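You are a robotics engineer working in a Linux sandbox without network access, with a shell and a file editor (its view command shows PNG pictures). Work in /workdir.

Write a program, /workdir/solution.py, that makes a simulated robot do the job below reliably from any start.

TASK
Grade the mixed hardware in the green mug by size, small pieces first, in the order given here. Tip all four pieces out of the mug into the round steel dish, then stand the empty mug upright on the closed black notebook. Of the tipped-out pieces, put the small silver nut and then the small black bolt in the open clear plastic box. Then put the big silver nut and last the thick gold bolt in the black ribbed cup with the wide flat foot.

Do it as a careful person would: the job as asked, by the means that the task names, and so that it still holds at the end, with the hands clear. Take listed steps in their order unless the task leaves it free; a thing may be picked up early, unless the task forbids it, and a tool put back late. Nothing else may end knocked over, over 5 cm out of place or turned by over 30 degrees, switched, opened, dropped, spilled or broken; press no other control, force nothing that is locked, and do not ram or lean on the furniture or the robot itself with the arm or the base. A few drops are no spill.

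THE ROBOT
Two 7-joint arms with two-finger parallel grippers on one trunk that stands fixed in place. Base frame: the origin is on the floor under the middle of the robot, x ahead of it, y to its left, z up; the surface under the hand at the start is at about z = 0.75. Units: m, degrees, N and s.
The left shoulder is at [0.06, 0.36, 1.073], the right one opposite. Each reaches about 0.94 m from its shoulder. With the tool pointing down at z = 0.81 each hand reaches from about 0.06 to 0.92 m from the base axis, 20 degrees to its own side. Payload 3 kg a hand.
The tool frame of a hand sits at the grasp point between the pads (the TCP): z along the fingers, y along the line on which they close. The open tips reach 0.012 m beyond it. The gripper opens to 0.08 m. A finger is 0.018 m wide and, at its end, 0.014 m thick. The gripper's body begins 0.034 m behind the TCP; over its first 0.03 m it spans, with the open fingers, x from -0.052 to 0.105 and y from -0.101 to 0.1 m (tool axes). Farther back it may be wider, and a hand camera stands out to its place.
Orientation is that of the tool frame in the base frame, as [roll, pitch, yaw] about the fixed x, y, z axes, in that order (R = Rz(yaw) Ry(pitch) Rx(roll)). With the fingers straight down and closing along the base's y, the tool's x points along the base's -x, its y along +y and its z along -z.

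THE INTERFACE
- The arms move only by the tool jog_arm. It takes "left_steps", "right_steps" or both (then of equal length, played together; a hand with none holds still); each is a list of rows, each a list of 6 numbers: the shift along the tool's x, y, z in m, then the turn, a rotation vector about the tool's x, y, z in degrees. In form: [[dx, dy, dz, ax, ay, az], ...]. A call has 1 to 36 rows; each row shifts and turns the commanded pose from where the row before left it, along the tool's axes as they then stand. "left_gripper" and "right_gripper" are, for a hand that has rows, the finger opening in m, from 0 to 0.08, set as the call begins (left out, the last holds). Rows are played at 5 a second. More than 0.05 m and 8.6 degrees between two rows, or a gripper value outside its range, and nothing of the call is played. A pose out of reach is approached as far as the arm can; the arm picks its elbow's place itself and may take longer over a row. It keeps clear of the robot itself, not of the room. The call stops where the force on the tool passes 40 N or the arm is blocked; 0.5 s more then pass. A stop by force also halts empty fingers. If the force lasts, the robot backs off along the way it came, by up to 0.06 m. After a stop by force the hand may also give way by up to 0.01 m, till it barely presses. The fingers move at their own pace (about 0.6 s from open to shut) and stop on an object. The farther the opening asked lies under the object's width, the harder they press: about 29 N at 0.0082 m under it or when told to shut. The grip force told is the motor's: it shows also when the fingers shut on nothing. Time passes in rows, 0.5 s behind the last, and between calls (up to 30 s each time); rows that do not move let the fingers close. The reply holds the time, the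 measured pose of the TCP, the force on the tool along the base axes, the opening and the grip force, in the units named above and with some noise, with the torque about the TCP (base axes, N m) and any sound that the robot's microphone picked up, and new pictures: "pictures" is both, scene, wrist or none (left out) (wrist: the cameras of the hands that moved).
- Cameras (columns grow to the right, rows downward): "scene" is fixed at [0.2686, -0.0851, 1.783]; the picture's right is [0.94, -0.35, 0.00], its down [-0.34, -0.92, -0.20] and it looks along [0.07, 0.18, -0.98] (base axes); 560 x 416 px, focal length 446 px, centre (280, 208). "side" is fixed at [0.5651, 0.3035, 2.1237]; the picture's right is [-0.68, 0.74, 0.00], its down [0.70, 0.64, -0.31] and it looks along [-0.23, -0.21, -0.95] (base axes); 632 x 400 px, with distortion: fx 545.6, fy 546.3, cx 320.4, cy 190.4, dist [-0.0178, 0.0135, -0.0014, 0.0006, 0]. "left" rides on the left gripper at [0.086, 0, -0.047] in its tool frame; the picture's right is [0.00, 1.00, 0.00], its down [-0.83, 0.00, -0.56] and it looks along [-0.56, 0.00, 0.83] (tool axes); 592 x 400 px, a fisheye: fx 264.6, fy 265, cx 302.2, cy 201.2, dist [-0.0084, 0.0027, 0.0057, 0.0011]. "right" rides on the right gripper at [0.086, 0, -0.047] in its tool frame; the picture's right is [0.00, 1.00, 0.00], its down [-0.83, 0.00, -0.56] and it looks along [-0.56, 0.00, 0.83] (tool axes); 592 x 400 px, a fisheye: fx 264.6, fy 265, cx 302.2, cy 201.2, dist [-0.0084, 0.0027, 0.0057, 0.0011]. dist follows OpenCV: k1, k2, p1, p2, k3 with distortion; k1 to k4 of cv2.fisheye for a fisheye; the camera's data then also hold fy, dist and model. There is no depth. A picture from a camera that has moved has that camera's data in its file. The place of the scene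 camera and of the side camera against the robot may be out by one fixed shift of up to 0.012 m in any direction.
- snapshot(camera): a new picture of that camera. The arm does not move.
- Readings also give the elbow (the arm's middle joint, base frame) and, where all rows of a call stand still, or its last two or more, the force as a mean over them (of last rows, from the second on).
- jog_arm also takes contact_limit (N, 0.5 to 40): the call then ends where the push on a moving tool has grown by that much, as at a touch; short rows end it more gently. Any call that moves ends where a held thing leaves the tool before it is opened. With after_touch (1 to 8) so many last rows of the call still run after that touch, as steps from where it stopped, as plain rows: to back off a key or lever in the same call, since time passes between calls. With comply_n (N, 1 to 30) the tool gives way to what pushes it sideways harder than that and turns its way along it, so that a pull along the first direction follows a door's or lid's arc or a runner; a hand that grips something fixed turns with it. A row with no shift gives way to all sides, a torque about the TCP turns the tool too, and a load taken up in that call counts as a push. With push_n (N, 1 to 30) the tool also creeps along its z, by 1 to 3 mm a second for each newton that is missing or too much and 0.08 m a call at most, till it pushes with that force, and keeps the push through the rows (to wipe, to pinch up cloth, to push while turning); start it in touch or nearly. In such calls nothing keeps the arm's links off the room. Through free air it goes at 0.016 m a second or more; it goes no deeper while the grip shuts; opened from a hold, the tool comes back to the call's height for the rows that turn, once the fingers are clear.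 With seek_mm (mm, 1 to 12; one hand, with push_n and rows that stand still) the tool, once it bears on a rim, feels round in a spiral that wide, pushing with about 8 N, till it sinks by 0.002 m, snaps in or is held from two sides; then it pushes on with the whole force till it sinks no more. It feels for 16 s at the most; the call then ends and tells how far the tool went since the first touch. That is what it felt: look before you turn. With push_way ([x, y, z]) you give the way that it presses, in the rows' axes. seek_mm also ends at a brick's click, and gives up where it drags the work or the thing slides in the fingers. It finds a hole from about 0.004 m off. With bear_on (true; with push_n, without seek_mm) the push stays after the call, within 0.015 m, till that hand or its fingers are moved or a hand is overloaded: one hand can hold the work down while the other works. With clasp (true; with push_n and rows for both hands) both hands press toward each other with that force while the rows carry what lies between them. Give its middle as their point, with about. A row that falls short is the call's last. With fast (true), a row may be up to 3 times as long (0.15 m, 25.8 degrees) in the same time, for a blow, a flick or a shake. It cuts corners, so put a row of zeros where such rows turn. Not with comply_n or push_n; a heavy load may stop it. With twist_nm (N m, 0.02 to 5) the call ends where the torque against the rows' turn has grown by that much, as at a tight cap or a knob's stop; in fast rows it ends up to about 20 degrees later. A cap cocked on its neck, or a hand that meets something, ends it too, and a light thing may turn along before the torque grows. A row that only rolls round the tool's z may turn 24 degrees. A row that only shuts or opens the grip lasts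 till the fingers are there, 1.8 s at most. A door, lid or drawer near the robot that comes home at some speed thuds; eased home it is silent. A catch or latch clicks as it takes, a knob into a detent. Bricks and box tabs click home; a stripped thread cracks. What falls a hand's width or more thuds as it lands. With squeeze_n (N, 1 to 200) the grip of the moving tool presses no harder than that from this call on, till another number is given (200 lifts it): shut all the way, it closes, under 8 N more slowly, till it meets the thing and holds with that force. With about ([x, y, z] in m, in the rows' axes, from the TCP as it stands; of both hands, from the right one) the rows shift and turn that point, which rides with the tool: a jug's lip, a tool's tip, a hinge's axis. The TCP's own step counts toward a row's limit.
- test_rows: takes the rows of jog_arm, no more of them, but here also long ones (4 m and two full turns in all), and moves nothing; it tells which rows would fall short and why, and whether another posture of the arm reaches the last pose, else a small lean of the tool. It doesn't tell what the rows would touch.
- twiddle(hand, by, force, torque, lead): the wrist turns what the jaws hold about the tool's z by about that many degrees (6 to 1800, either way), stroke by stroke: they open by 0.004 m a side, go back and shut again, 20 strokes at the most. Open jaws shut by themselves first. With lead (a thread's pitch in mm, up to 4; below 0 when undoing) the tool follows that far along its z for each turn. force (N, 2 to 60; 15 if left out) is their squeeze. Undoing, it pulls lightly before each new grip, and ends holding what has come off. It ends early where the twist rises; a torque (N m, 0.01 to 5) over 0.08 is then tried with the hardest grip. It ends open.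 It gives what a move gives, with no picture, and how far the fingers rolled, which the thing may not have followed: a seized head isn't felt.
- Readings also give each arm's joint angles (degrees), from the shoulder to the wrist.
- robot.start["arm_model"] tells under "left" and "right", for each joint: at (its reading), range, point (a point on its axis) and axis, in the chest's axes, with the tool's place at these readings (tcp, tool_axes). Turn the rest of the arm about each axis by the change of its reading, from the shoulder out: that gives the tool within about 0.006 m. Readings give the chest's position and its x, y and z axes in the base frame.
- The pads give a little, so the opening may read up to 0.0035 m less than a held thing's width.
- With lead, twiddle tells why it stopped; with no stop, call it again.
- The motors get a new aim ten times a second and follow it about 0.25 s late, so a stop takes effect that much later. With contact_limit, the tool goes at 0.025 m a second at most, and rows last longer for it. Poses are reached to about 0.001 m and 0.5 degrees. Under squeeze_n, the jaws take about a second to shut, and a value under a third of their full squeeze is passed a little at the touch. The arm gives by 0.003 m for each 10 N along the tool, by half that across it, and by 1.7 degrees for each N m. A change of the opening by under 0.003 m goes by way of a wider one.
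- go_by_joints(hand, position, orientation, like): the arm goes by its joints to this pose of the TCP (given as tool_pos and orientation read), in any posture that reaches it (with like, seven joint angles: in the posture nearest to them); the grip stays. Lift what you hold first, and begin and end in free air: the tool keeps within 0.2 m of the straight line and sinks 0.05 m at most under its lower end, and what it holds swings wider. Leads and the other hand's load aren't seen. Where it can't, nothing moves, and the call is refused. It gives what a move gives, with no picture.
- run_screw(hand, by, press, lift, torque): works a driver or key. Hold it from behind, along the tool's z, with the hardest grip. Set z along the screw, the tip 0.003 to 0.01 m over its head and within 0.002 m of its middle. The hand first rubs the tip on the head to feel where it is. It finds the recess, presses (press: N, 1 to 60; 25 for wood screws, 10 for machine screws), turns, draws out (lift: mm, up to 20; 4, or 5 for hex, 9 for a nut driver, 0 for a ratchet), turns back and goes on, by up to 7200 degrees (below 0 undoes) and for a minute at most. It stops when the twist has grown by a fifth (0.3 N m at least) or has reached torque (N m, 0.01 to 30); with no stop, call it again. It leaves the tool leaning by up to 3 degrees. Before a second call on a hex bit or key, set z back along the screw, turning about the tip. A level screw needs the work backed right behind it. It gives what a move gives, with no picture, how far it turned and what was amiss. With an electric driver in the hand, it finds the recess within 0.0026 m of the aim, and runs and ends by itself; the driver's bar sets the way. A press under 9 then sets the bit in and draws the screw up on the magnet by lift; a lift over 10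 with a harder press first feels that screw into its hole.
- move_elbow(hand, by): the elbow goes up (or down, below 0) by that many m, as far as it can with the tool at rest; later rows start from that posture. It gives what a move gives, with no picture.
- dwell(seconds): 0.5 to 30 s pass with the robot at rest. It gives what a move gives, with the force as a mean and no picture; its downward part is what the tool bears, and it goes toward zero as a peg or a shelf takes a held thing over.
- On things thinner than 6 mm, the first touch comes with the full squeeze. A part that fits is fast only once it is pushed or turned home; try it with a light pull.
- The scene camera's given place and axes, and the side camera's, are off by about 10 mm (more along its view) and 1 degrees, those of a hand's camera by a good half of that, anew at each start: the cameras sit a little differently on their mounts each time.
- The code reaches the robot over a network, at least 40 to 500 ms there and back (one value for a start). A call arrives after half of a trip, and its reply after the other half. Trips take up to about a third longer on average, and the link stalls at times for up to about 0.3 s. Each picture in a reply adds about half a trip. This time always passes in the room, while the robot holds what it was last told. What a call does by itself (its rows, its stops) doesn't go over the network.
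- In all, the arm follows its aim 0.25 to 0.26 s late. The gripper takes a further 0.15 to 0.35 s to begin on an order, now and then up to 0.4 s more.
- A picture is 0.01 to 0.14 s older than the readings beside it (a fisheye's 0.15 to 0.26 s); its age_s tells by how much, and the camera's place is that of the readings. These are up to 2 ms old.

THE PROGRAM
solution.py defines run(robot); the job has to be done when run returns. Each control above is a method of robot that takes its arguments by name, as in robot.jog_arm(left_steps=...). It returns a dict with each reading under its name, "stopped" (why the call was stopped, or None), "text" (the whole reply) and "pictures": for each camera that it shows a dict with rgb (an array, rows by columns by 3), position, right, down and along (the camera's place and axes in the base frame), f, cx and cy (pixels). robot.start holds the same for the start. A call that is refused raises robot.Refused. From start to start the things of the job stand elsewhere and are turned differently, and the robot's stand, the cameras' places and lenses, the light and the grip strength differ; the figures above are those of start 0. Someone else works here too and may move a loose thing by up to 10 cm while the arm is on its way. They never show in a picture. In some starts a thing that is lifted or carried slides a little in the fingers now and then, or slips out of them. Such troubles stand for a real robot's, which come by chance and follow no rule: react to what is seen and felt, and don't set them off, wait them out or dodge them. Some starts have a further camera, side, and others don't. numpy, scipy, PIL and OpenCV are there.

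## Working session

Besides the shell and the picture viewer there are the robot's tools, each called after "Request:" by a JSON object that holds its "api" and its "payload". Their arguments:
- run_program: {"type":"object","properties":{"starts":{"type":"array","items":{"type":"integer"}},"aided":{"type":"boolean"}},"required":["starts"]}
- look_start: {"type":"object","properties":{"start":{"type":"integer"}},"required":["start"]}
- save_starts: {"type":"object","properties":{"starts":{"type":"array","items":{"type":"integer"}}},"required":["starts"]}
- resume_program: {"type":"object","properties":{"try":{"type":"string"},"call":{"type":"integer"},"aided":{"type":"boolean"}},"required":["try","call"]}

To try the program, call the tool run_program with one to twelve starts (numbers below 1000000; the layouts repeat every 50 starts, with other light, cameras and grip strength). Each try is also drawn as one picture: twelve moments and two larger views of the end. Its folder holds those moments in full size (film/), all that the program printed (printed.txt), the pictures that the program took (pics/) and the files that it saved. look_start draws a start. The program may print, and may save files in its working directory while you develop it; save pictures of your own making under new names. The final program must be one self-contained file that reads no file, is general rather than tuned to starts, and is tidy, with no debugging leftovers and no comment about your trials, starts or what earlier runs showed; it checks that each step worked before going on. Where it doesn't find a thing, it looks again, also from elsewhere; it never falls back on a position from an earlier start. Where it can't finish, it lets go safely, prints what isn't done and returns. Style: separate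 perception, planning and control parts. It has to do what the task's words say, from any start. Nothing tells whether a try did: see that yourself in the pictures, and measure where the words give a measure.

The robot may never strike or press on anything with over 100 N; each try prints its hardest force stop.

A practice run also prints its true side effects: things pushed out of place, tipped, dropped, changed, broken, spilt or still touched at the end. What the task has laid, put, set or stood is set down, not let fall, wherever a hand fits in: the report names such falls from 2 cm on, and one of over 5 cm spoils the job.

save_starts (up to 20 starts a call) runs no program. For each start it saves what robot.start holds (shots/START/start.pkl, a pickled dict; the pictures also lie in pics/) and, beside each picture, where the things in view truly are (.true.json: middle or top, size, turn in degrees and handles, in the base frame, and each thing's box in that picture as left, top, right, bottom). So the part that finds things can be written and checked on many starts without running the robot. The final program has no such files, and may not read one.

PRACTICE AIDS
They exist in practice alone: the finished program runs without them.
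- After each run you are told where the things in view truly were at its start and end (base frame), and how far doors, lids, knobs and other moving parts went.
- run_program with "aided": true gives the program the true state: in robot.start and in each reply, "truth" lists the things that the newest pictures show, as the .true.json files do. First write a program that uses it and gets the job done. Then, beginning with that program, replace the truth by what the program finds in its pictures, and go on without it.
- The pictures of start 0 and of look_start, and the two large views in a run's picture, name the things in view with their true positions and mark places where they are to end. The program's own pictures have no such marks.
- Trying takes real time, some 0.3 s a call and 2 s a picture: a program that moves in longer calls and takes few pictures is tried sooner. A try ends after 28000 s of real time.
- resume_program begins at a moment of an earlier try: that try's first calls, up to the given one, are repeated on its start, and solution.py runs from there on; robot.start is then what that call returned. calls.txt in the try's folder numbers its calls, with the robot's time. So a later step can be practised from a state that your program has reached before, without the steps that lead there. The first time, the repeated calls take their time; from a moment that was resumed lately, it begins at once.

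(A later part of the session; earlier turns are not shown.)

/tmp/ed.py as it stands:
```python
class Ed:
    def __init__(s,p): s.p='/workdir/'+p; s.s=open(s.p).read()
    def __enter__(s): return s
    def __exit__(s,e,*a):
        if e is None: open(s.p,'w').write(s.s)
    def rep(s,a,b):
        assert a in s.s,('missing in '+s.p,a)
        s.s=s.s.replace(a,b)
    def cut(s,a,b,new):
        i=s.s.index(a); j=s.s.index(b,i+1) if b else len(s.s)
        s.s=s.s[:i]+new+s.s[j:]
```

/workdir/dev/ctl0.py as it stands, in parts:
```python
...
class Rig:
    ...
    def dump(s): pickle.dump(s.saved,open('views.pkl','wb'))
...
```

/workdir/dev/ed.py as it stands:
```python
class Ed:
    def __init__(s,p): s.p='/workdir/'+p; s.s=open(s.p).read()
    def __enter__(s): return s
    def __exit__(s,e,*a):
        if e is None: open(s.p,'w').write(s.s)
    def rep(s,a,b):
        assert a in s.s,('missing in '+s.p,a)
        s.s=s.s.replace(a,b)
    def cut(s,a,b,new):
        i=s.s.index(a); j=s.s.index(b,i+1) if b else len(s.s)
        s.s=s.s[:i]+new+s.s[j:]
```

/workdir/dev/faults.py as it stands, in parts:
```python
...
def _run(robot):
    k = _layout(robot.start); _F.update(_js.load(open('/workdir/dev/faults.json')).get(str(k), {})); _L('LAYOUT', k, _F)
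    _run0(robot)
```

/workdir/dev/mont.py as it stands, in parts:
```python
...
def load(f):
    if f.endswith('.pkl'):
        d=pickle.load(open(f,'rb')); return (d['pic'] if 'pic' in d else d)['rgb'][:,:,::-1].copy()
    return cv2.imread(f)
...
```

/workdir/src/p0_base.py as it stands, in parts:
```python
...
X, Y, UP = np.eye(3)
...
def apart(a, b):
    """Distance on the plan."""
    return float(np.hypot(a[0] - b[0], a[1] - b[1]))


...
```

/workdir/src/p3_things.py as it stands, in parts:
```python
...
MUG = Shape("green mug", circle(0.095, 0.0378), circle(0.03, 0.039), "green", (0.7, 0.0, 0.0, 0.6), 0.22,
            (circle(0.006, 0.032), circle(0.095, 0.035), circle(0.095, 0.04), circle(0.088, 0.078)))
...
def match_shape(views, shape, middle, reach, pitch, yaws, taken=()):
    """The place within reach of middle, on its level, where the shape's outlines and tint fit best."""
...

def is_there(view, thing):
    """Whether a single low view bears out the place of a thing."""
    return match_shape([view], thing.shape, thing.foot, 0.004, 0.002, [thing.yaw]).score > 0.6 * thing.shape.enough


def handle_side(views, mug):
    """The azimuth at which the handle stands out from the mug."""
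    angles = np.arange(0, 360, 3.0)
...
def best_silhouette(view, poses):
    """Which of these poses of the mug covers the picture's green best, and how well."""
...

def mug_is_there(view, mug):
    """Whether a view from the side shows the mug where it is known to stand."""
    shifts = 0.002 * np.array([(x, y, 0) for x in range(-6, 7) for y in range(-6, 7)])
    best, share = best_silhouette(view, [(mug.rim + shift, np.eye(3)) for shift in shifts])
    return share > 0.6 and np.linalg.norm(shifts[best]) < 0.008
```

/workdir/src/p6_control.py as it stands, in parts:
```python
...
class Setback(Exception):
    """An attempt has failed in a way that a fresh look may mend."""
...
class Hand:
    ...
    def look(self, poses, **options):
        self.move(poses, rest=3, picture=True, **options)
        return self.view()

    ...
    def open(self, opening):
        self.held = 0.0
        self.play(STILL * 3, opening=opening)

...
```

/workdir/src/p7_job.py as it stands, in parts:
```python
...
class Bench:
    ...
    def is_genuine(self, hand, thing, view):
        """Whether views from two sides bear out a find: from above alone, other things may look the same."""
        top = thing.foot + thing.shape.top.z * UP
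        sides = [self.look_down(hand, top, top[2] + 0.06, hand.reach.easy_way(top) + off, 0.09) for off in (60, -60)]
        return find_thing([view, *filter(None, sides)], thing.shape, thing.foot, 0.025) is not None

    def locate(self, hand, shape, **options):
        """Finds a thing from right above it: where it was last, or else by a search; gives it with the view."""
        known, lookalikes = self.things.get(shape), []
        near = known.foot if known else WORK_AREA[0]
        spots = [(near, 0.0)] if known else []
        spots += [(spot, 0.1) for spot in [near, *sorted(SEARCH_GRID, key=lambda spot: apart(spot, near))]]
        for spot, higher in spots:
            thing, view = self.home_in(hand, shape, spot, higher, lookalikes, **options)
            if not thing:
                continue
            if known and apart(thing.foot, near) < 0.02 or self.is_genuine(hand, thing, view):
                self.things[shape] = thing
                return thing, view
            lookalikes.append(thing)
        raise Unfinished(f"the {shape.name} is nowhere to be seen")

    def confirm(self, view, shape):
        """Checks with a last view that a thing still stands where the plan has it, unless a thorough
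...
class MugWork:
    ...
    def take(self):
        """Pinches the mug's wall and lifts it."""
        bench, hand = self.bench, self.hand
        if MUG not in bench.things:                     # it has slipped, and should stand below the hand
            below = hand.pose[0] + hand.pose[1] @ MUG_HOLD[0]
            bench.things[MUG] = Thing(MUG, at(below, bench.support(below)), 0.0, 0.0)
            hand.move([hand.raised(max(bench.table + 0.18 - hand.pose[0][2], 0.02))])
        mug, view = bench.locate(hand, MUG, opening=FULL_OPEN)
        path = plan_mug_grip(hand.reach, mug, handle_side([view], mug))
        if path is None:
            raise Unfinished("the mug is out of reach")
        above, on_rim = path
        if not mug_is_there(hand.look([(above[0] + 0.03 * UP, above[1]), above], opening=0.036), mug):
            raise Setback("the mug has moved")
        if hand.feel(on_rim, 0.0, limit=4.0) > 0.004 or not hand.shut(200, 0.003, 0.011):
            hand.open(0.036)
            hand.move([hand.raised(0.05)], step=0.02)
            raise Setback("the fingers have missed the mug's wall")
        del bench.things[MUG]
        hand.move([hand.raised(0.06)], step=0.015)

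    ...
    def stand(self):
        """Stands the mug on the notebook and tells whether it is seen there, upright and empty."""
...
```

```bash
cd /workdir && grep -H -E "find .* [23] r0.03" runs/022_*/log.txt | awk '{$1="";print}' | cut -c1-110 | head -60; sed -n 222,230p src/p3_things.py; cat src/p4_pieces.py
```

```text
 12 70.1 find green mug 3 r0.03 z750 NONE
 23 109.1 find green mug 3 r0.03 z750 0.51 at [ 348.8 -229.2] err [-1.2 -0.2]
 28 129.2 find steel dish 3 r0.03 z750 0.44 at [325.2 -8.4] err [-1.8 -0.4]
 37 179.9 find black notebook 3 r0.03 z750 0.79 at [ 554.4 -180. ] err [-1.6 -1. ]
 77 343.4 find clear box 3 r0.03 z750 0.63 at [340.4 308.4] err [ 1.4 -0.6]
 84 370.1 find clear box 3 r0.03 z750 0.57 at [339.6 308.4] err [ 0.6 -0.6]
 591.9 find clear box 3 r0.03 z750 0.55 at [339.6 307.6] err [ 0.6 -1.4]
 652.1 find black cup 3 r0.03 z750 1.06 at [792. -34.] err [1. 0.]
 680.3 find black cup 3 r0.03 z750 1.04 at [792. -34.] err [1. 0.]
 743.3 find black cup 3 r0.03 z750 1.00 at [791.2 -34. ] err [0.2 0. ]
 12 68.2 find green mug 3 r0.03 z750 0.45 at [ 350.8 -278.8] err [0.8 0.2]
 40 167.8 find steel dish 3 r0.03 z750 0.62 at [295.6 -83.6] err [-0.4 0.4]
 78 297.8 find clear box 3 r0.03 z750 0.58 at [298.8 194.8] err [-1.2 -0.2]
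 85 322.6 find clear box 3 r0.03 z750 0.47 at [298.8 194. ] err [-1.2 -1. ]
 385.7 find clear box 3 r0.03 z750 0.44 at [298.8 194.4] err [-1.2 -0.6]
 508.8 find black cup 3 r0.03 z750 1.01 at [769.2 122. ] err [-0.8 0. ]
 531.5 find black cup 3 r0.03 z750 1.05 at [769.2 122. ] err [-0.8 0. ]
 591.2 find black cup 3 r0.03 z750 1.03 at [769.2 122. ] err [-0.8 0. ]
 16 88.3 find green mug 3 r0.03 z750 NONE
 27 138.3 find green mug 3 r0.03 z750 0.47 at [ 400.4 -229.2] err [ 0.4 -0.2]
 32 160.1 find steel dish 3 r0.03 z750 0.54 at [344. 33.6] err [ 0. -0.4]
 37 189.3 find black notebook 3 r0.03 z750 0.85 at [ 592. -160.] err [1. 0.]
 77 365.2 find clear box 3 r0.03 z750 0.62 at [363.6 231.2] err [-1.4 -0.8]
 84 394.1 find clear box 3 r0.03 z750 0.59 at [363.6 231.2] err [-1.4 -0.8]
 464.0 find clear box 3 r0.03 z750 0.63 at [363.6 231.2] err [-1.4 -0.8]
 623.5 find black cup 3 r0.03 z750 1.02 at [812. 181.2] err [-1. 0.2]
 649.5 find black cup 3 r0.03 z750 1.03 at [812. 181.2] err [-1. 0.2]
 713.1 find black cup 3 r0.03 z750 1.01 at [812. 181.2] err [-1. 0.2]
    shifts = 0.002 * np.array([(x, y, 0) for x in range(-6, 7) for y in range(-6, 7)])
    best, share = best_silhouette(view, [(mug.rim + shift, np.eye(3)) for shift in shifts])
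    return share > 0.6 and np.linalg.norm(shifts[best]) < 0.008


# ======================================================================================
# Perception: the nuts and bolts
# ======================================================================================

class Hardware:
    """The shape of a hexagon nut or bolt. Its z is its axis; a bolt's head is at the low end."""

    def __init__(self, name, flats, height, bore=0.0, shank=0.0, length=0.0, tint=None, enough=0.0):
        self.name, self.flats, self.height, self.shank, self.tint = name, flats, height, shank, tint
        self.length, self.enough, self.narrowest = height + length, enough, shank or height
        low, end = -self.length / 2, self.length / 2
        high = low + height
        sides = heading(np.arange(6) * 60.0)
        corners = heading(np.arange(6) * 60.0 + 30) * flats / np.sqrt(3) * 0.98
        spacing = flats / 6.5
        edges = []

        def line(a, b, first, second, radius=0.0):
            count = max(2, int(round(np.linalg.norm(b - a) / spacing)))
            for part in (np.arange(count) + 0.5) / count:
                edges.append(np.r_[a + part * (b - a), (b - a) / count, first, second, radius])

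        def ring(radius, z, face):
            for angle in np.arange(12) * 30.0:
                along = heading(angle + 90) * np.pi * radius / 6
                edges.append(np.r_[at(radius * heading(angle), z), along, face, face, 0.0])

        for i in range(6):
            line(at(corners[i - 1], low), at(corners[i], low), sides[i], -UP)
            line(at(corners[i - 1], high), at(corners[i], high), sides[i], UP)
            line(at(corners[i], low), at(corners[i], high), sides[i], sides[(i + 1) % 6])
        self.parts = [np.vstack([corners + low * UP, corners + high * UP])]
        if shank:
            for radius in (-shank / 2, shank / 2):
                line(high * UP, end * UP, UP, -UP, radius)
            ring(shank / 2 * 0.9, end, UP)
            rod = heading(np.arange(8) * 45.0) * shank / 2
            self.parts.append(np.vstack([rod + high * UP, rod + end * UP]))
        else:
            ring(bore / 2, low, -UP)
            ring(bore / 2, high, UP)
        self.edges = np.array(edges, np.float32)
        self.hull = np.vstack(self.parts)
        self.core = np.outer(np.linspace(low + 0.002, end - 0.002, 8), UP).astype(np.float32)
        self.skin = np.vstack([self._skin(part) for part in self.parts])

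    @staticmethod
    def _skin(part):
        """Points about a millimetre apart on the side of a prism."""
        low, high = np.split(part, 2)
        share = np.linspace(0, 1, 6, endpoint=False)[:, None, None]
        loop = (low + share * (np.roll(low, 1, 0) - low)).reshape(-1, 3)
        rise = high[0, 2] - low[0, 2]
        return np.vstack([loop + z * UP for z in np.linspace(0, rise, int(rise / 0.0015) + 2)])

    def attitudes(self):
        """A coarse set of the ways in which it may lie or lean, as rotation matrices."""
        if self.shank:
            table = [(95, 360, 36, (30,)), (65, 360, 18, (30,)), (120, 360, 18, (30,)),
                     (35, 360, 10, (30,)), (150, 360, 10, (30,)), (0, 60, 3, (0,))]
        else:
            table = [(0, 60, 5, (0,)), (90, 180, 15, (0,)), (25, 360, 10, (0, 30)), (55, 360, 12, (0, 30))]
        return np.array([turn(UP, yaw) @ turn(Y, tilt) @ turn(UP, roll) for tilt, span, count, rolls in table
                         for yaw in np.arange(count) * span / count for roll in rolls], np.float32)


SMALL_NUT = Hardware("small silver nut", 0.010, 0.005, bore=0.0051, enough=0.22)
BIG_NUT = Hardware("big silver nut", 0.017, 0.008, bore=0.0086, enough=0.18)
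BLACK_BOLT = Hardware("small black bolt", 0.008, 0.0035, shank=0.005, length=0.025, tint="black", enough=0.65)
GOLD_BOLT = Hardware("thick gold bolt", 0.013, 0.0053, shank=0.008, length=0.030, tint="gold", enough=0.5)


@dataclass
class Piece:
    kind: Hardware
    middle: np.ndarray
    axes: np.ndarray
    score: float

    def placed(self, points):
        return self.middle + points @ self.axes.T

    def cloud(self):
        return self.placed(self.kind.skin)

    @property
    def bottom(self):
        return self.placed(self.kind.hull)[:, 2].min()

    @property
    def stands(self):
        """Whether a bolt stands on end, or a nut on edge."""
        return abs(self.axes[2, 2]) > 0.8 if self.kind.shank else abs(self.axes[2, 2]) < 0.5


def gap_between(a, b):
    return np.linalg.norm(a.cloud()[::3, None] - b.cloud()[None, ::3], axis=-1).min()


def lies_deep(piece, vessel):
    """Whether a piece has come down into a vessel, and is not perched on its rim or on another piece."""
    return piece.bottom < vessel.floor[2] + 0.013 and piece.middle[2] < vessel.rim[2] + 0.002


class CloseUp(Sheet):
    """A fine map of a spot with loose hardware, with the cues that the pieces are fitted to."""

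    def __init__(self, view, middle, half):
        super().__init__(view, middle, half, 0.0004)
        self.fields = {"coarse": self.edges(0.3, 1.9), "fine": self.edges(0.2, 1.0)}
        smooth = blur(self.log, 1.0)
        yellow = smooth @ np.float32([-0.55, 1.0, -0.45])
        yellow -= np.median(yellow[self.clear > 0]) if self.clear.any() else 0.0
        bright = smooth.mean(2)
        dark = cv2.morphologyEx(bright, cv2.MORPH_CLOSE, np.ones((33, 33), np.uint8)) - bright
        gold = np.clip(yellow / 0.12 - 0.4, 0, 1) * (smooth[..., 0] > smooth[..., 1] - 0.05)
        self.tints = {"gold": gold * self.clear, "black": np.clip(dark / 0.6 - 0.8, 0, 1) * (1 - gold) * self.clear}
        self.taken = np.zeros(bright.shape, np.float32)

    def explain(self, piece):
        """Takes a fitted piece out of the cues, so that no other is fitted to it."""
        cover = np.zeros(self.clear.shape, np.uint8)
        for part in piece.kind.parts:
            fill_hull(cover, self.pixel(piece.placed(part)), 1)
        self.taken = np.maximum(self.taken, cover)
        for field in self.fields.values():
            field[cv2.dilate(cover, disc(1)) > 0] = 0

    def ignore(self, loop):
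        """Takes the edge along a known closed line out of the cues."""
        line = cv2.polylines(np.zeros_like(self.clear), [np.round(self.pixel(loop)).astype(np.int32)], True, 1, 7)
        for field in self.fields.values():
            field[line > 0] *= 0.3

    def agreement(self, kind, middles, axes, scale):
        """For each pose: edge support, length of visible edge, and share of the wanted tint."""
        edges = kind.edges
        offset = (middles - self.eye).astype(np.float32)
        towards = unit(np.einsum("hi,hij->hj", -offset, axes)).astype(np.float32)
        seen = (towards @ edges[:, 6:9].T > 0) | (towards @ edges[:, 9:12].T > 0)
        rays = offset[:, :, None] + (axes.reshape(-1, 3) @ edges[:, :3].T).reshape(len(axes), 3, -1)
        along = (axes.reshape(-1, 3) @ edges[:, 3:6].T).reshape(rays.shape)
        if kind.shank:
            rays += unit(np.cross(axes[:, :, 2], offset)).astype(np.float32)[:, :, None] * edges[:, 12]
        sx, sy = rays[:, 0] / rays[:, 2], rays[:, 1] / rays[:, 2]
        depth = np.float32((self.corner[2] - self.eye[2]) / self.pitch)
        foot = ((self.eye - self.corner)[:2] / self.pitch).astype(np.float32)
        field = cv2.remap(self.fields[scale], foot[0] + depth * sx, foot[1] + depth * sy, cv2.INTER_LINEAR)
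        tx, ty = along[:, 0] - sx * along[:, 2], along[:, 1] - sy * along[:, 2]
        size = np.sqrt(tx * tx + ty * ty) + np.float32(1e-7)
        support = (seen * ((tx * tx - ty * ty) * field[..., 0] + 2 * tx * ty * field[..., 1]) / size).sum(1)
        core = self.pixel(middles[:, None] + np.swapaxes(axes @ kind.core.T, 1, 2))
        tint = lookup(self.tints[kind.tint], core).mean(1) if kind.tint else -0.1 * lookup(self.taken, core).mean(1)
        return support, (seen * size).sum(1), tint


def pose_scores(maps, kind, spots, axes, scale):
    """Scores poses given as spots (x, y, height of the lowest point over the floor) and axes."""
    lowest = (axes[:, 2] @ kind.hull.T).min(1)
    middles = spots + np.outer(maps[0].corner[2] - lowest, UP)
    scores = np.empty(len(spots))
    for i in range(0, len(spots), 2000):
        part = slice(i, i + 2000)
        support, length, tint = np.mean([m.agreement(kind, middles[part], axes[part], scale) for m in maps], 0)
        usual = 0.4 * np.linalg.norm(kind.edges[:, 3:6], axis=1).sum()
        scores[part] = support / np.sqrt(length * usual) + 0.6 * tint
    return scores - 12 * np.abs(spots[:, 2]), middles


def likely_spots(maps, kind, radius):
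    """The places that show something like this piece; a bolt may also lie on top of another piece."""
    floor = maps[0].points[::4, ::4]
    inside = np.linalg.norm(floor - maps[0].points.mean((0, 1)), axis=-1) < radius
    if kind.tint:
        cues, heights, count = [m.tints[kind.tint] for m in maps], (0.004, 0.011, 0.018), 150
    else:
        cues = [blur(np.linalg.norm(m.fields["fine"], axis=2) ** 2, 0.35 * kind.flats / m.pitch) for m in maps]
        heights, count = (0.7 * kind.height,), 900
    interest = np.max([np.mean([lookup(cue, m.pixel(floor + z * UP)) for cue, m in zip(cues, maps)], 0)
                       for z in heights], 0)
    spots = floor[inside][np.argsort(-interest[inside])[:count]] * [1, 1, 0]
    return np.vstack([spots, spots + 0.013 * UP]) if kind.shank else spots


def fit_piece(maps, kind, radius):
    """The pose of this piece that agrees best with all the maps."""
    places, attitudes = likely_spots(maps, kind, radius), kind.attitudes()
    spots, axes = np.repeat(places, len(attitudes), 0), np.tile(attitudes, (len(places), 1, 1))
    for some, keep in ((maps[::2], 4000), (maps, 400)):
        best = np.argsort(-pose_scores(some, kind, spots, axes, "coarse")[0])[:keep]
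        spots, axes = spots[best], axes[best]
    rank = [np.sum(np.linalg.norm(spots[:i] - spot, axis=1) < 0.005) for i, spot in enumerate(spots)]
    seeds = np.flatnonzero(np.array(rank) < 10)[:48]
    spots, axes = spots[seeds], axes[seeds]
    random = np.random.default_rng(0)
    for step, size in enumerate(np.geomspace(1.0, 0.12, 20)):
        shape = (len(spots), 30, 3)
        change = random.normal(size=(2,) + shape) * (random.random((2,) + shape) < 0.6) * size
        change[:, :, 0] = 0
        tried = spots[:, None] + 0.0012 * change[0]
        tried[..., 2] = np.maximum(tried[..., 2], -0.0015)
        twist = change[1] * [0.003 / kind.length if kind.shank else 0.18, 0.003 / kind.length if kind.shank else 0.18, 0.2]
        turned = axes[:, None] @ Rotation.from_rotvec(twist.reshape(-1, 3)).as_matrix().reshape(shape + (3,))
        tried, turned = tried.reshape(-1, 3), turned.reshape(-1, 3, 3).astype(np.float32)
        scores, middles = pose_scores(maps, kind, tried, turned, "coarse" if step < 5 else "fine")
        best = scores.reshape(shape[:2]).argmax(1) + shape[1] * np.arange(shape[0])
        best = best[np.argsort(-scores[best])[:48 if step < 11 else 12]]
        spots, axes = tried[best], turned[best]
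    return Piece(kind, middles[best[0]], axes[0].astype(float), float(scores[best[0]]))


def find_pieces(views, kinds, site):
    """Those of these kinds that lie on the floor of a site. The big and the clear ones are fitted first."""
    radius = site.shape.walls[0].half_x
    maps = [CloseUp(view, site.floor, radius + 0.03) for view in views]
    if site.shape is not PATCH:
        for m in maps:
            m.ignore(site.foot + site.shape.base.points(90) @ turn(UP, site.yaw).T)
    paling = 0.65 if site.shape is BOX else 1.0      # the box's high walls keep the camera far from its floor
    found, fits, wanted = {}, {}, list(kinds)
    while wanted:
        big = [kind for kind in wanted if kind in (GOLD_BOLT, BIG_NUT)]
        fits = {kind: fits.get(kind) or fit_piece(maps, kind, radius) for kind in big or wanted}
        piece = fits.pop(max(fits, key=lambda kind: fits[kind].score - kind.enough))
        wanted.remove(piece.kind)
        if piece.score > paling * piece.kind.enough and site.holds(piece.middle):
            found[piece.kind] = piece
            for m in maps:
                m.explain(piece)
            fits = {kind: fit for kind, fit in fits.items() if gap_between(fit, piece) > 0.004}
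    floating = min([piece.bottom - site.floor[2] for piece in found.values()] + [0.0045])
    for piece in found.values():                     # the lowest piece truly lies on the floor
        piece.middle = piece.middle - floating * UP
    return found


def mug_is_empty(view, mug):
    """Whether the floor of the mug is plain."""
    sheet = Sheet(view, mug.floor, 0.04, 0.0007)
    bright = sheet.log.mean(2)
    sight = sheet.points + (view.eye - sheet.points) * (mug.rim[2] - mug.floor[2]) / (view.eye[2] - mug.floor[2])
    floor = (mug.distance(sheet.points, MUG.walls[0]) < -0.007) & (mug.distance(sight, MUG.walls[1]) < -0.005)
    return np.abs(blur(bright, 1.2) - blur(bright, 3.5))[floor].max(initial=0.0) < 0.22
```

```bash
cd /workdir && cat > /tmp/e.py <<'EOF'
import sys; sys.path.insert(0,'/workdir/dev')
from ed import Ed
with Ed('src/p3_things.py') as e:
    e.rep('''def is_there(view, thing):
    """Whether a single low view bears out the place of a thing."""
    return match_shape([view], thing.shape, thing.foot, 0.004, 0.002, [thing.yaw]).score > 0.6 * thing.shape.enough


''','')
    e.rep('''def mug_is_there(view, mug):
    """Whether a view from the side shows the mug where it is known to stand."""
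    shifts = 0.002 * np.array([(x, y, 0) for x in range(-6, 7) for y in range(-6, 7)])
    best, share = best_silhouette(view, [(mug.rim + shift, np.eye(3)) for shift in shifts])
''','''def is_there(view, thing):
    """Whether a single low view bears out the place of a thing; the mug is seen from its side."""
    if thing.shape is not MUG:
        return match_shape([view], thing.shape, thing.foot, 0.004, 0.002, [thing.yaw]).score > 0.6 * thing.shape.enough
    shifts = 0.002 * np.array([(x, y, 0) for x in range(-6, 7) for y in range(-6, 7)])
    best, share = best_silhouette(view, [(thing.rim + shift, np.eye(3)) for shift in shifts])
''')
with Ed('src/p7_job.py') as e:
    e.rep('''            if known and apart(thing.foot, near) < 0.02 or self.is_genuine(hand, thing, view):
''','''            as_expected = known and self.doubted is None and apart(thing.foot, near) < 0.02
            if as_expected or self.is_genuine(hand, thing, view):
''')
    e.rep('''        if not mug_is_there(hand.look([(above[0] + 0.03 * UP, above[1]), above], opening=0.036), mug):
            raise Setback("the mug has moved")
''','''        bench.confirm(hand.look([(above[0] + 0.03 * UP, above[1]), above], opening=0.036), MUG)
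''')
EOF
python3 /tmp/e.py && grep -n "mug_is_there" src/* dev/hooks.py dev/faults.py
python3 - <<'EOF'
import json
f=json.load(open('/workdir/dev/faults.json'))
f['27']={"after survey green mug": [[-0.02,0.095]], "after survey black notebook": [[0.0,0.1]], "after survey clear box": [[0.1,0.0]], "after survey black cup": [[0.08,-0.06]], "before inspect steel dish": [[0.0,0.1]]}
f['5']={"after locate green mug": [[0.03,-0.05]], "after locate clear box": [[0.04,0.03]], "after locate black cup": [[-0.02,0.02]], "after inspect steel dish": [[0.02,0.03]]}
json.dump(f,open('/workdir/dev/faults.json','w'))
EOF
python3 dev/build.py dev/faults.py
```

```text
1751 lines
```

Request:
{"api": "run_program", "payload": {"starts": [127,55,100,101,102,103,104,106], "aided": true}}

```text
start 127: the program ran to its end; ended at 497 s after 137 calls; force stops 0; side effects: none; picture: runs/023_start127/film.png
truly, at the start (base frame, m): mug middle [0.35, -0.198, 0.797], turned -90.0 degrees; steel parts dish middle [0.324, -0.038, 0.771], turned -85.0 degrees; notebook middle [0.588, -0.06, 0.756], turned 12.0 degrees; spares box middle [0.36, 0.234, 0.78], turned -108.0 degrees; short five-millimetre bolt middle [0.331, -0.189, 0.76], turned -85.0 degrees; ten-millimetre nut middle [0.346, -0.162, 0.761], turned -90.0 degrees; ribbed end cap middle [0.727, 0.204, 0.762], turned 97.0 degrees; short eight-millimetre bolt middle [0.371, -0.184, 0.762], turned -90.0 degrees; vented controller lid middle [0.559, 0.328, 0.784], turned -61.0 degrees; black controller box middle [0.566, 0.331, 0.766], turned -69.0 degrees; big silver bolt middle [0.55, -0.3, 0.771], turned -78.0 degrees; big silver nut middle [0.55, -0.3, 0.765], turned -78.0 degrees; yellow bolt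 middle [0.515, -0.24, 0.768], turned -78.0 degrees; yellow nut middle [0.515, -0.24, 0.764], turned -78.0 degrees; small black pot middle [0.84, 0.123, 0.767], turned -90.0 degrees; green circuit board middle [0.63, -0.4, 0.76], turned -82.0 degrees
truly, at the end (base frame, m): mug middle [0.58, -0.074, 0.81], turned -129.0 degrees; steel parts dish middle [0.324, -0.038, 0.771], turned -85.0 degrees; notebook middle [0.588, -0.06, 0.756], turned 12.0 degrees; six-millimetre nut middle [0.36, 0.232, 0.759], turned 157.0 degrees; spares box middle [0.36, 0.234, 0.78], turned -108.0 degrees; short five-millimetre bolt middle [0.344, 0.259, 0.757], turned -89.0 degrees; ten-millimetre nut middle [0.724, 0.203, 0.758], turned 167.0 degrees; ribbed end cap middle [0.727, 0.204, 0.762], turned 97.0 degrees; short eight-millimetre bolt middle [0.731, 0.198, 0.766], turned 134.0 degrees; soldering iron middle [0.644, -0.515, 0.793], turned -90.0 degrees; vented controller lid middle [0.559, 0.328, 0.784], turned -61.0 degrees; soldering iron cord middle [0.581, -0.601, 0.757]; black controller box middle [0.566, 0.331, 0.766], turned -69.0 degrees; big silver bolt middle [0.55, -0.3, 0.771], turned -78.0 degrees; big silver nut middle [0.55, -0.3, 0.765], turned -78.0 degrees; green circuit board middle [0.63, -0.4, 0.76], turned -82.0 degrees
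truly, parts that move: controller power button slides from 0 (shut) to 2 (open) mm: -0 at the start, -0 to -0 on the way, -0 at the end; ctrl key slides from 0 (shut) to 1 (open) mm: -0 at the start, -0 to -0 on the way, -0 at the end; touch pad slides from 0 (shut) to 1 (open) mm: -0 at the start, -0 to -0 on the way, -0 at the end; alt key slides from 0 (shut) to 1 (open) mm: -0 at the start, -0 to -0 on the way, -0 at the end

start 55: the program ran to its end; ended at 556 s after 142 calls; force stops 0; side effects: none; picture: runs/023_start55/film.png
truly, at the start (base frame, m): mug middle [0.35, -0.248, 0.797], turned -90.0 degrees; steel parts dish middle [0.408, 0.041, 0.771], turned 99.0 degrees; notebook middle [0.56, -0.16, 0.756], turned -90.0 degrees; spares box middle [0.297, 0.216, 0.78], turned 180.0 degrees; short five-millimetre bolt middle [0.331, -0.239, 0.76], turned -85.0 degrees; ten-millimetre nut middle [0.346, -0.212, 0.761], turned -90.0 degrees; ribbed end cap middle [0.565, 0.117, 0.762], turned 35.0 degrees; short eight-millimetre bolt middle [0.371, -0.234, 0.762], turned -90.0 degrees; big silver bolt middle [0.55, -0.35, 0.771], turned -78.0 degrees; big silver nut middle [0.55, -0.35, 0.765], turned -78.0 degrees; yellow bolt middle [0.515, -0.29, 0.768], turned -78.0 degrees; yellow nut middle [0.515, -0.29, 0.764], turned -78.0 degrees; green circuit board middle [0.63, -0.45, 0.76], turned -82.0 degrees; soldering iron middle [0.644, -0.565, 0.793], turned -90.0 degrees; vented controller lid middle [0.559, 0.278, 0.784], turned -61.0 degrees; soldering iron rest middle [0.65, -0.565, 0.778], turned -90.0 degrees
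truly, at the end (base frame, m): mug middle [0.549, -0.171, 0.81], turned -136.0 degrees; steel parts dish middle [0.408, 0.041, 0.771], turned 99.0 degrees; notebook middle [0.56, -0.16, 0.756], turned -90.0 degrees; six-millimetre nut middle [0.325, 0.215, 0.756], turned -12.0 degrees; spares box middle [0.297, 0.216, 0.78], turned 180.0 degrees; short five-millimetre bolt middle [0.271, 0.232, 0.757], turned -47.0 degrees; ten-millimetre nut middle [0.566, 0.12, 0.762], turned 154.0 degrees; ribbed end cap middle [0.566, 0.118, 0.762], turned 36.0 degrees; short eight-millimetre bolt middle [0.562, 0.11, 0.759], turned 154.0 degrees; soldering iron middle [0.644, -0.565, 0.793], turned -90.0 degrees; big silver bolt middle [0.55, -0.35, 0.771], turned -78.0 degrees; big silver nut middle [0.55, -0.35, 0.765], turned -78.0 degrees; yellow bolt middle [0.515, -0.29, 0.768], turned -78.0 degrees; yellow nut middle [0.515, -0.29, 0.764], turned -78.0 degrees; green circuit board middle [0.63, -0.45, 0.76], turned -82.0 degrees; soldering iron cord middle [0.581, -0.651, 0.757]
truly, parts that move: controller power button slides from 0 (shut) to 2 (open) mm: -0 at the start, -0 to -0 on the way, -0 at the end
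63 the mug does not stand empty on the notebook: the green mug has moved; trying again
170 the small silver nut is not in the clear box: the steel dish has moved; trying again
293 the small silver nut is not in the clear box: the clear box has moved; trying again
447 the big silver nut is not in the black cup: the black cup has moved; trying again

start 100: the program ran to its end; ended at 425 s after 112 calls; force stops 0; side effects: none; picture: runs/023_start100/film.png
truly, at the start (base frame, m): mug middle [0.4, -0.198, 0.797], turned -90.0 degrees; steel parts dish middle [0.37, 0.024, 0.771], turned 33.0 degrees; notebook middle [0.592, -0.081, 0.756], turned -1.0 degrees; spares box middle [0.363, 0.316, 0.78], turned 57.0 degrees; ten-millimetre nut middle [0.396, -0.162, 0.761], turned -90.0 degrees; ribbed end cap middle [0.54, 0.079, 0.762], turned -100.0 degrees; short eight-millimetre bolt middle [0.421, -0.184, 0.762], turned -90.0 degrees; soldering iron middle [0.694, -0.515, 0.793], turned -90.0 degrees; big silver bolt middle [0.6, -0.3, 0.771], turned -78.0 degrees; big silver nut middle [0.6, -0.3, 0.765], turned -78.0 degrees; vented controller lid middle [0.609, 0.328, 0.784], turned -61.0 degrees; green circuit board middle [0.68, -0.4, 0.76], turned -82.0 degrees; yellow bolt middle [0.565, -0.24, 0.768], turned -78.0 degrees; yellow nut middle [0.565, -0.24, 0.764], turned -78.0 degrees; black controller box middle [0.616, 0.331, 0.766], turned -69.0 degrees; soldering iron rest middle [0.7, -0.515, 0.778], turned -90.0 degrees
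truly, at the end (base frame, m): mug middle [0.584, -0.096, 0.81], turned -127.0 degrees; steel parts dish middle [0.37, 0.024, 0.771], turned 33.0 degrees; notebook middle [0.592, -0.081, 0.756], turned -1.0 degrees; six-millimetre nut middle [0.374, 0.325, 0.756], turned -127.0 degrees; spares box middle [0.363, 0.316, 0.78], turned 57.0 degrees; short five-millimetre bolt middle [0.33, 0.309, 0.757], turned 36.0 degrees; ten-millimetre nut middle [0.541, 0.08, 0.758], turned 75.0 degrees; ribbed end cap middle [0.54, 0.079, 0.762], turned -100.0 degrees; short eight-millimetre bolt middle [0.544, 0.073, 0.766], turned 107.0 degrees; soldering iron middle [0.694, -0.515, 0.793], turned -90.0 degrees; vented controller lid middle [0.609, 0.328, 0.784], turned -61.0 degrees; soldering iron cord middle [0.631, -0.601, 0.757]; black controller box middle [0.616, 0.331, 0.766], turned -69.0 degrees; big silver bolt middle [0.6, -0.3, 0.771], turned -78.0 degrees; big silver nut middle [0.6, -0.3, 0.765], turned -78.0 degrees
truly, parts that move: controller power button slides from 0 (shut) to 2 (open) mm: -0 at the start, -0 to -0 on the way, -0 at the end

start 101: the program ran to its end; ended at 546 s after 150 calls; force stops 0; side effects: none; picture: runs/023_start101/film.png
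truly, at the start (base frame, m): mug middle [0.35, -0.248, 0.797], turned -90.0 degrees; steel parts dish middle [0.338, -0.016, 0.771], turned 34.0 degrees; notebook middle [0.622, -0.145, 0.756], turned -13.0 degrees; spares box middle [0.336, 0.389, 0.78], turned -31.0 degrees; short five-millimetre bolt middle [0.331, -0.239, 0.76], turned -85.0 degrees; ten-millimetre nut middle [0.346, -0.212, 0.761], turned -90.0 degrees; ribbed end cap middle [0.745, 0.218, 0.762], turned 31.0 degrees; short eight-millimetre bolt middle [0.371, -0.234, 0.762], turned -90.0 degrees; big silver bolt middle [0.55, -0.35, 0.771], turned -78.0 degrees; big silver nut middle [0.55, -0.35, 0.765], turned -78.0 degrees; vented controller lid middle [0.559, 0.278, 0.784], turned -61.0 degrees; yellow bolt middle [0.515, -0.29, 0.768], turned -78.0 degrees; yellow nut middle [0.515, -0.29, 0.764], turned -78.0 degrees; black controller box middle [0.566, 0.281, 0.766], turned -69.0 degrees; green circuit board middle [0.63, -0.45, 0.76], turned -82.0 degrees; soldering iron middle [0.644, -0.565, 0.793], turned -90.0 degrees
truly, at the end (base frame, m): mug middle [0.614, -0.152, 0.81], turned -139.0 degrees; steel parts dish middle [0.338, -0.016, 0.771], turned 34.0 degrees; notebook middle [0.622, -0.145, 0.756], turned -13.0 degrees; spares box middle [0.336, 0.389, 0.78], turned -31.0 degrees; short five-millimetre bolt middle [0.352, 0.368, 0.757], turned -23.0 degrees; ten-millimetre nut middle [0.744, 0.218, 0.758], turned 49.0 degrees; ribbed end cap middle [0.745, 0.218, 0.762], turned 31.0 degrees; short eight-millimetre bolt middle [0.751, 0.214, 0.766], turned 164.0 degrees; soldering iron middle [0.644, -0.565, 0.793], turned -90.0 degrees; big silver bolt middle [0.55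, -0.35, 0.771], turned -78.0 degrees; big silver nut middle [0.55, -0.35, 0.765], turned -78.0 degrees; yellow bolt middle [0.515, -0.29, 0.768], turned -78.0 degrees; yellow nut middle [0.515, -0.29, 0.764], turned -78.0 degrees; green circuit board middle [0.63, -0.45, 0.76], turned -82.0 degrees; soldering iron cord middle [0.581, -0.651, 0.757]; vented controller lid middle [0.559, 0.278, 0.784], turned -61.0 degrees
truly, parts that move: controller power button slides from 0 (shut) to 2 (open) mm: -0 at the start, -0 to -0 on the way, -0 at the end; touch pad slides from 0 (shut) to 1 (open) mm: -0 at the start, -0 to -0 on the way, -0 at the end
153 the small silver nut is not in the clear box: the fingers have missed the small silver nut; trying again

start 102: the program ran to its end; ended at 173 s after 49 calls; force stops 0; side effects: mug tipped; mug is still touched; mug was dropped, not set down; picture: runs/023_start102/film.png
truly, at the start (base frame, m): mug middle [0.35, -0.198, 0.797], turned -90.0 degrees; steel parts dish middle [0.294, 0.067, 0.771], turned -150.0 degrees; notebook middle [0.589, -0.098, 0.756], turned 96.0 degrees; spares box middle [0.305, 0.292, 0.78], turned 23.0 degrees; short five-millimetre bolt middle [0.331, -0.189, 0.76], turned -85.0 degrees; ten-millimetre nut middle [0.346, -0.162, 0.761], turned -90.0 degrees; ribbed end cap middle [0.551, 0.195, 0.762], turned 150.0 degrees; short eight-millimetre bolt middle [0.371, -0.184, 0.762], turned -90.0 degrees; vented controller lid middle [0.559, 0.328, 0.784], turned -61.0 degrees; yellow bolt middle [0.515, -0.24, 0.768], turned -78.0 degrees; yellow nut middle [0.515, -0.24, 0.764], turned -78.0 degrees; big silver bolt middle [0.55, -0.3, 0.771],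 turned -78.0 degrees; big silver nut middle [0.55, -0.3, 0.765], turned -78.0 degrees; black controller box middle [0.566, 0.331, 0.766], turned -69.0 degrees; green circuit board middle [0.63, -0.4, 0.76], turned -82.0 degrees; soldering iron middle [0.644, -0.515, 0.793], turned -90.0 degrees
truly, at the end (base frame, m): mug middle [0.173, -0.039, 0.767], turned -107.0 degrees; steel parts dish middle [0.294, 0.067, 0.771], turned -150.0 degrees; notebook middle [0.589, -0.098, 0.756], turned 96.0 degrees; spares box middle [0.305, 0.292, 0.78], turned 23.0 degrees; short five-millimetre bolt middle [0.191, -0.018, 0.73], turned -95.0 degrees; ten-millimetre nut middle [0.18, -0.022, 0.735], turned -67.0 degrees; ribbed end cap middle [0.551, 0.195, 0.762], turned 150.0 degrees; short eight-millimetre bolt middle [0.175, -0.034, 0.744], turned 160.0 degrees; soldering iron middle [0.644, -0.515, 0.793], turned -90.0 degrees; vented controller lid middle [0.559, 0.328, 0.784], turned -61.0 degrees; soldering iron cord middle [0.581, -0.601, 0.757]; black controller box middle [0.566, 0.331, 0.766], turned -69.0 degrees; big silver bolt middle [0.55, -0.3, 0.771], turned -78.0 degrees; big silver nut middle [0.55, -0.3, 0.765], turned -78.0 degrees; long six-millimetre bolt middle [0.646, 0.512, 0.754], turned 110.0 degrees; green circuit board middle [0.63, -0.4, 0.76], turned -82.0 degrees
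68 the mug does not stand empty on the notebook: it has slipped from the fingers; trying again
78 the mug does not stand empty on the notebook: the green mug has moved; trying again
101 the mug does not stand empty on the notebook: the fingers have missed the mug's wall; trying again
108 the mug does not stand empty on the notebook: the green mug has moved; trying again
131 the mug does not stand empty on the notebook: the fingers have missed the mug's wall; trying again
137 the mug does not stand empty on the notebook: the green mug has moved; trying again
160 the mug does not stand empty on the notebook: the fingers have missed the mug's wall; trying again
166 the mug does not stand empty on the notebook: the green mug has moved; trying again
166 Stopped: the mug does not stand empty on the notebook. Not done: tip the pieces into the dish and stand the mug on the notebook; put the small silver nut in the clear box; put the small black bolt in the clear box; put the big silver nut in the black cup; put the thick gold bolt in the black cup.

start 103: the program ran to its end; ended at 412 s after 112 calls; force stops 0; side effects: none; picture: runs/023_start103/film.png
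truly, at the start (base frame, m): mug middle [0.35, -0.298, 0.797], turned -90.0 degrees; steel parts dish middle [0.4, 0.067, 0.771], turned -92.0 degrees; notebook middle [0.636, -0.178, 0.756], turned 1.0 degrees; six-millimetre nut middle [0.348, -0.298, 0.759], turned -90.0 degrees; spares box middle [0.378, 0.37, 0.78], turned -122.0 degrees; short five-millimetre bolt middle [0.331, -0.289, 0.76], turned -85.0 degrees; ten-millimetre nut middle [0.346, -0.262, 0.761], turned -90.0 degrees; ribbed end cap middle [0.59, 0.078, 0.762], turned -143.0 degrees; short eight-millimetre bolt middle [0.371, -0.284, 0.762], turned -90.0 degrees; yellow bolt middle [0.515, -0.34, 0.768], turned -78.0 degrees; yellow nut middle [0.515, -0.34, 0.764], turned -78.0 degrees; big silver bolt middle [0.55, -0.4, 0.771], turned -78.0 degrees; big silver nut middle [0.55, -0.4, 0.765], turned -78.0 degrees; vented controller lid middle [0.559, 0.228, 0.784], turned -61.0 degrees; small black pot middle [0.84, 0.023, 0.767], turned -90.0 degrees; green circuit board middle [0.63, -0.5, 0.76], turned -82.0 degrees
truly, at the end (base frame, m): mug middle [0.627, -0.19, 0.81], turned -135.0 degrees; steel parts dish middle [0.4, 0.067, 0.771], turned -92.0 degrees; notebook middle [0.636, -0.178, 0.756], turned 1.0 degrees; six-millimetre nut middle [0.392, 0.391, 0.756], turned -114.0 degrees; spares box middle [0.378, 0.37, 0.78], turned -122.0 degrees; short five-millimetre bolt middle [0.345, 0.348, 0.757], turned -54.0 degrees; ten-millimetre nut middle [0.581, 0.076, 0.762], turned 138.0 degrees; ribbed end cap middle [0.59, 0.078, 0.762], turned -143.0 degrees; short eight-millimetre bolt middle [0.586, 0.083, 0.759], turned 138.0 degrees; big silver bolt middle [0.55, -0.4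, 0.771], turned -78.0 degrees; big silver nut middle [0.55, -0.4, 0.765], turned -78.0 degrees; yellow bolt middle [0.515, -0.34, 0.768], turned -78.0 degrees; yellow nut middle [0.515, -0.34, 0.764], turned -78.0 degrees; soldering iron middle [0.644, -0.615, 0.793], turned -90.0 degrees; green circuit board middle [0.63, -0.5, 0.76], turned -82.0 degrees; black controller box cord middle [0.667, 0.478, 0.764]
truly, parts that move: controller power button slides from 0 (shut) to 2 (open) mm: -0 at the start, -0 to -0 on the way, -0 at the end; touch pad slides from 0 (shut) to 1 (open) mm: -0 at the start, -0 to -0 on the way, -0 at the end

start 104: the program ran to its end; ended at 497 s after 136 calls; force stops 0; side effects: none; picture: runs/023_start104/film.png
truly, at the start (base frame, m): mug middle [0.35, -0.198, 0.797], turned -90.0 degrees; steel parts dish middle [0.403, 0.142, 0.771], turned -82.0 degrees; notebook middle [0.582, -0.081, 0.756], turned -171.0 degrees; six-millimetre nut middle [0.348, -0.198, 0.759], turned -90.0 degrees; spares box middle [0.372, 0.341, 0.78], turned 75.0 degrees; short five-millimetre bolt middle [0.331, -0.189, 0.76], turned -85.0 degrees; ten-millimetre nut middle [0.346, -0.162, 0.761], turned -90.0 degrees; ribbed end cap middle [0.584, 0.192, 0.762], turned -22.0 degrees; short eight-millimetre bolt middle [0.371, -0.184, 0.762], turned -90.0 degrees; vented controller lid middle [0.559, 0.328, 0.784], turned -61.0 degrees; small black pot middle [0.84, 0.123, 0.767], turned -90.0 degrees; black controller box middle [0.566, 0.331, 0.766], turned -69.0 degrees; yellow bolt middle [0.515, -0.24, 0.768], turned -78.0 degrees; long six-millimetre bolt middle [0.868, 0.24, 0.754], turned 143.0 degrees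; yellow nut middle [0.515, -0.24, 0.764], turned -78.0 degrees; six-millimetre washer middle [0.877, 0.172, 0.751], turned -65.0 degrees
truly, at the end (base frame, m): mug middle [0.572, -0.093, 0.81], turned -129.0 degrees; steel parts dish middle [0.403, 0.142, 0.771], turned -82.0 degrees; notebook middle [0.582, -0.081, 0.756], turned -171.0 degrees; six-millimetre nut middle [0.372, 0.341, 0.756], turned 56.0 degrees; spares box middle [0.372, 0.341, 0.78], turned 75.0 degrees; short five-millimetre bolt middle [0.385, 0.366, 0.757], turned 109.0 degrees; ten-millimetre nut middle [0.585, 0.193, 0.758], turned -137.0 degrees; ribbed end cap middle [0.584, 0.192, 0.762], turned -22.0 degrees; short eight-millimetre bolt middle [0.577, 0.191, 0.766], turned 13.0 degrees; soldering iron middle [0.644, -0.515, 0.793], turned -90.0 degrees; vented controller lid middle [0.559, 0.328, 0.784], turned -61.0 degrees; soldering iron cord middle [0.581, -0.601, 0.757]; big silver bolt middle [0.55, -0.3, 0.771], turned -78.0 degrees; big silver nut middle [0.55, -0.3, 0.765], turned -78.0 degrees; black controller box middle [0.566, 0.331, 0.766], turned -69.0 degrees; green circuit board middle [0.63, -0.4, 0.76], turned -82.0 degrees
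truly, parts that move: controller power button slides from 0 (shut) to 2 (open) mm: -0 at the start, -0 to -0 on the way, -0 at the end
68 the mug does not stand empty on the notebook: it has slipped from the fingers; trying again

start 106: the program ran to its end; ended at 507 s after 141 calls; force stops 0; side effects: none; picture: runs/023_start106/film.png
truly, at the start (base frame, m): mug middle [0.35, -0.248, 0.797], turned -90.0 degrees; steel parts dish middle [0.391, 0.094, 0.771], turned -50.0 degrees; notebook middle [0.542, -0.162, 0.756], turned 81.0 degrees; spares box middle [0.325, 0.347, 0.78], turned 26.0 degrees; ten-millimetre nut middle [0.346, -0.212, 0.761], turned -90.0 degrees; ribbed end cap middle [0.733, 0.063, 0.762], turned 117.0 degrees; short eight-millimetre bolt middle [0.371, -0.234, 0.762], turned -90.0 degrees; soldering iron middle [0.644, -0.565, 0.793], turned -90.0 degrees; big silver bolt middle [0.55, -0.35, 0.771], turned -78.0 degrees; big silver nut middle [0.55, -0.35, 0.765], turned -78.0 degrees; green circuit board middle [0.63, -0.45, 0.76], turned -82.0 degrees; yellow bolt middle [0.515, -0.29, 0.768], turned -78.0 degrees; yellow nut middle [0.515, -0.29, 0.764], turned -78.0 degrees; soldering iron rest middle [0.65, -0.565, 0.778], turned -90.0 degrees; soldering iron cord middle [0.581, -0.651, 0.757]; solder reel middle [0.765, -0.49, 0.762], turned -80.0 degrees
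truly, at the end (base frame, m): mug middle [0.532, -0.173, 0.81], turned -133.0 degrees; steel parts dish middle [0.395, 0.099, 0.771], turned -53.0 degrees; notebook middle [0.542, -0.162, 0.756], turned 81.0 degrees; spares box middle [0.325, 0.347, 0.78], turned 26.0 degrees; ten-millimetre nut middle [0.734, 0.063, 0.758], turned -83.0 degrees; ribbed end cap middle [0.733, 0.063, 0.762], turned 117.0 degrees; short eight-millimetre bolt middle [0.734, 0.062, 0.766], turned -24.0 degrees; soldering iron middle [0.644, -0.565, 0.793], turned -90.0 degrees; big silver bolt middle [0.55, -0.35, 0.771], turned -78.0 degrees; big silver nut middle [0.55, -0.35, 0.765], turned -78.0 degrees; yellow bolt middle [0.515, -0.29, 0.768], turned -78.0 degrees; yellow nut middle [0.515, -0.29, 0.764], turned -78.0 degrees; green circuit board middle [0.63, -0.45, 0.76], turned -82.0 degrees; soldering iron cord middle [0.581, -0.651, 0.757]; vented controller lid middle [0.559, 0.278, 0.784], turned -61.0 degrees; long six-millimetre bolt middle [0.646, 0.462, 0.754], turned 110.0 degrees
truly, parts that move: controller power button slides from 0 (shut) to 2 (open) mm: -0 at the start, -0 to -0 on the way, -0 at the end; touch pad slides from 0 (shut) to 1 (open) mm: -0 at the start, -0 to -0 on the way, -0 at the end
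```

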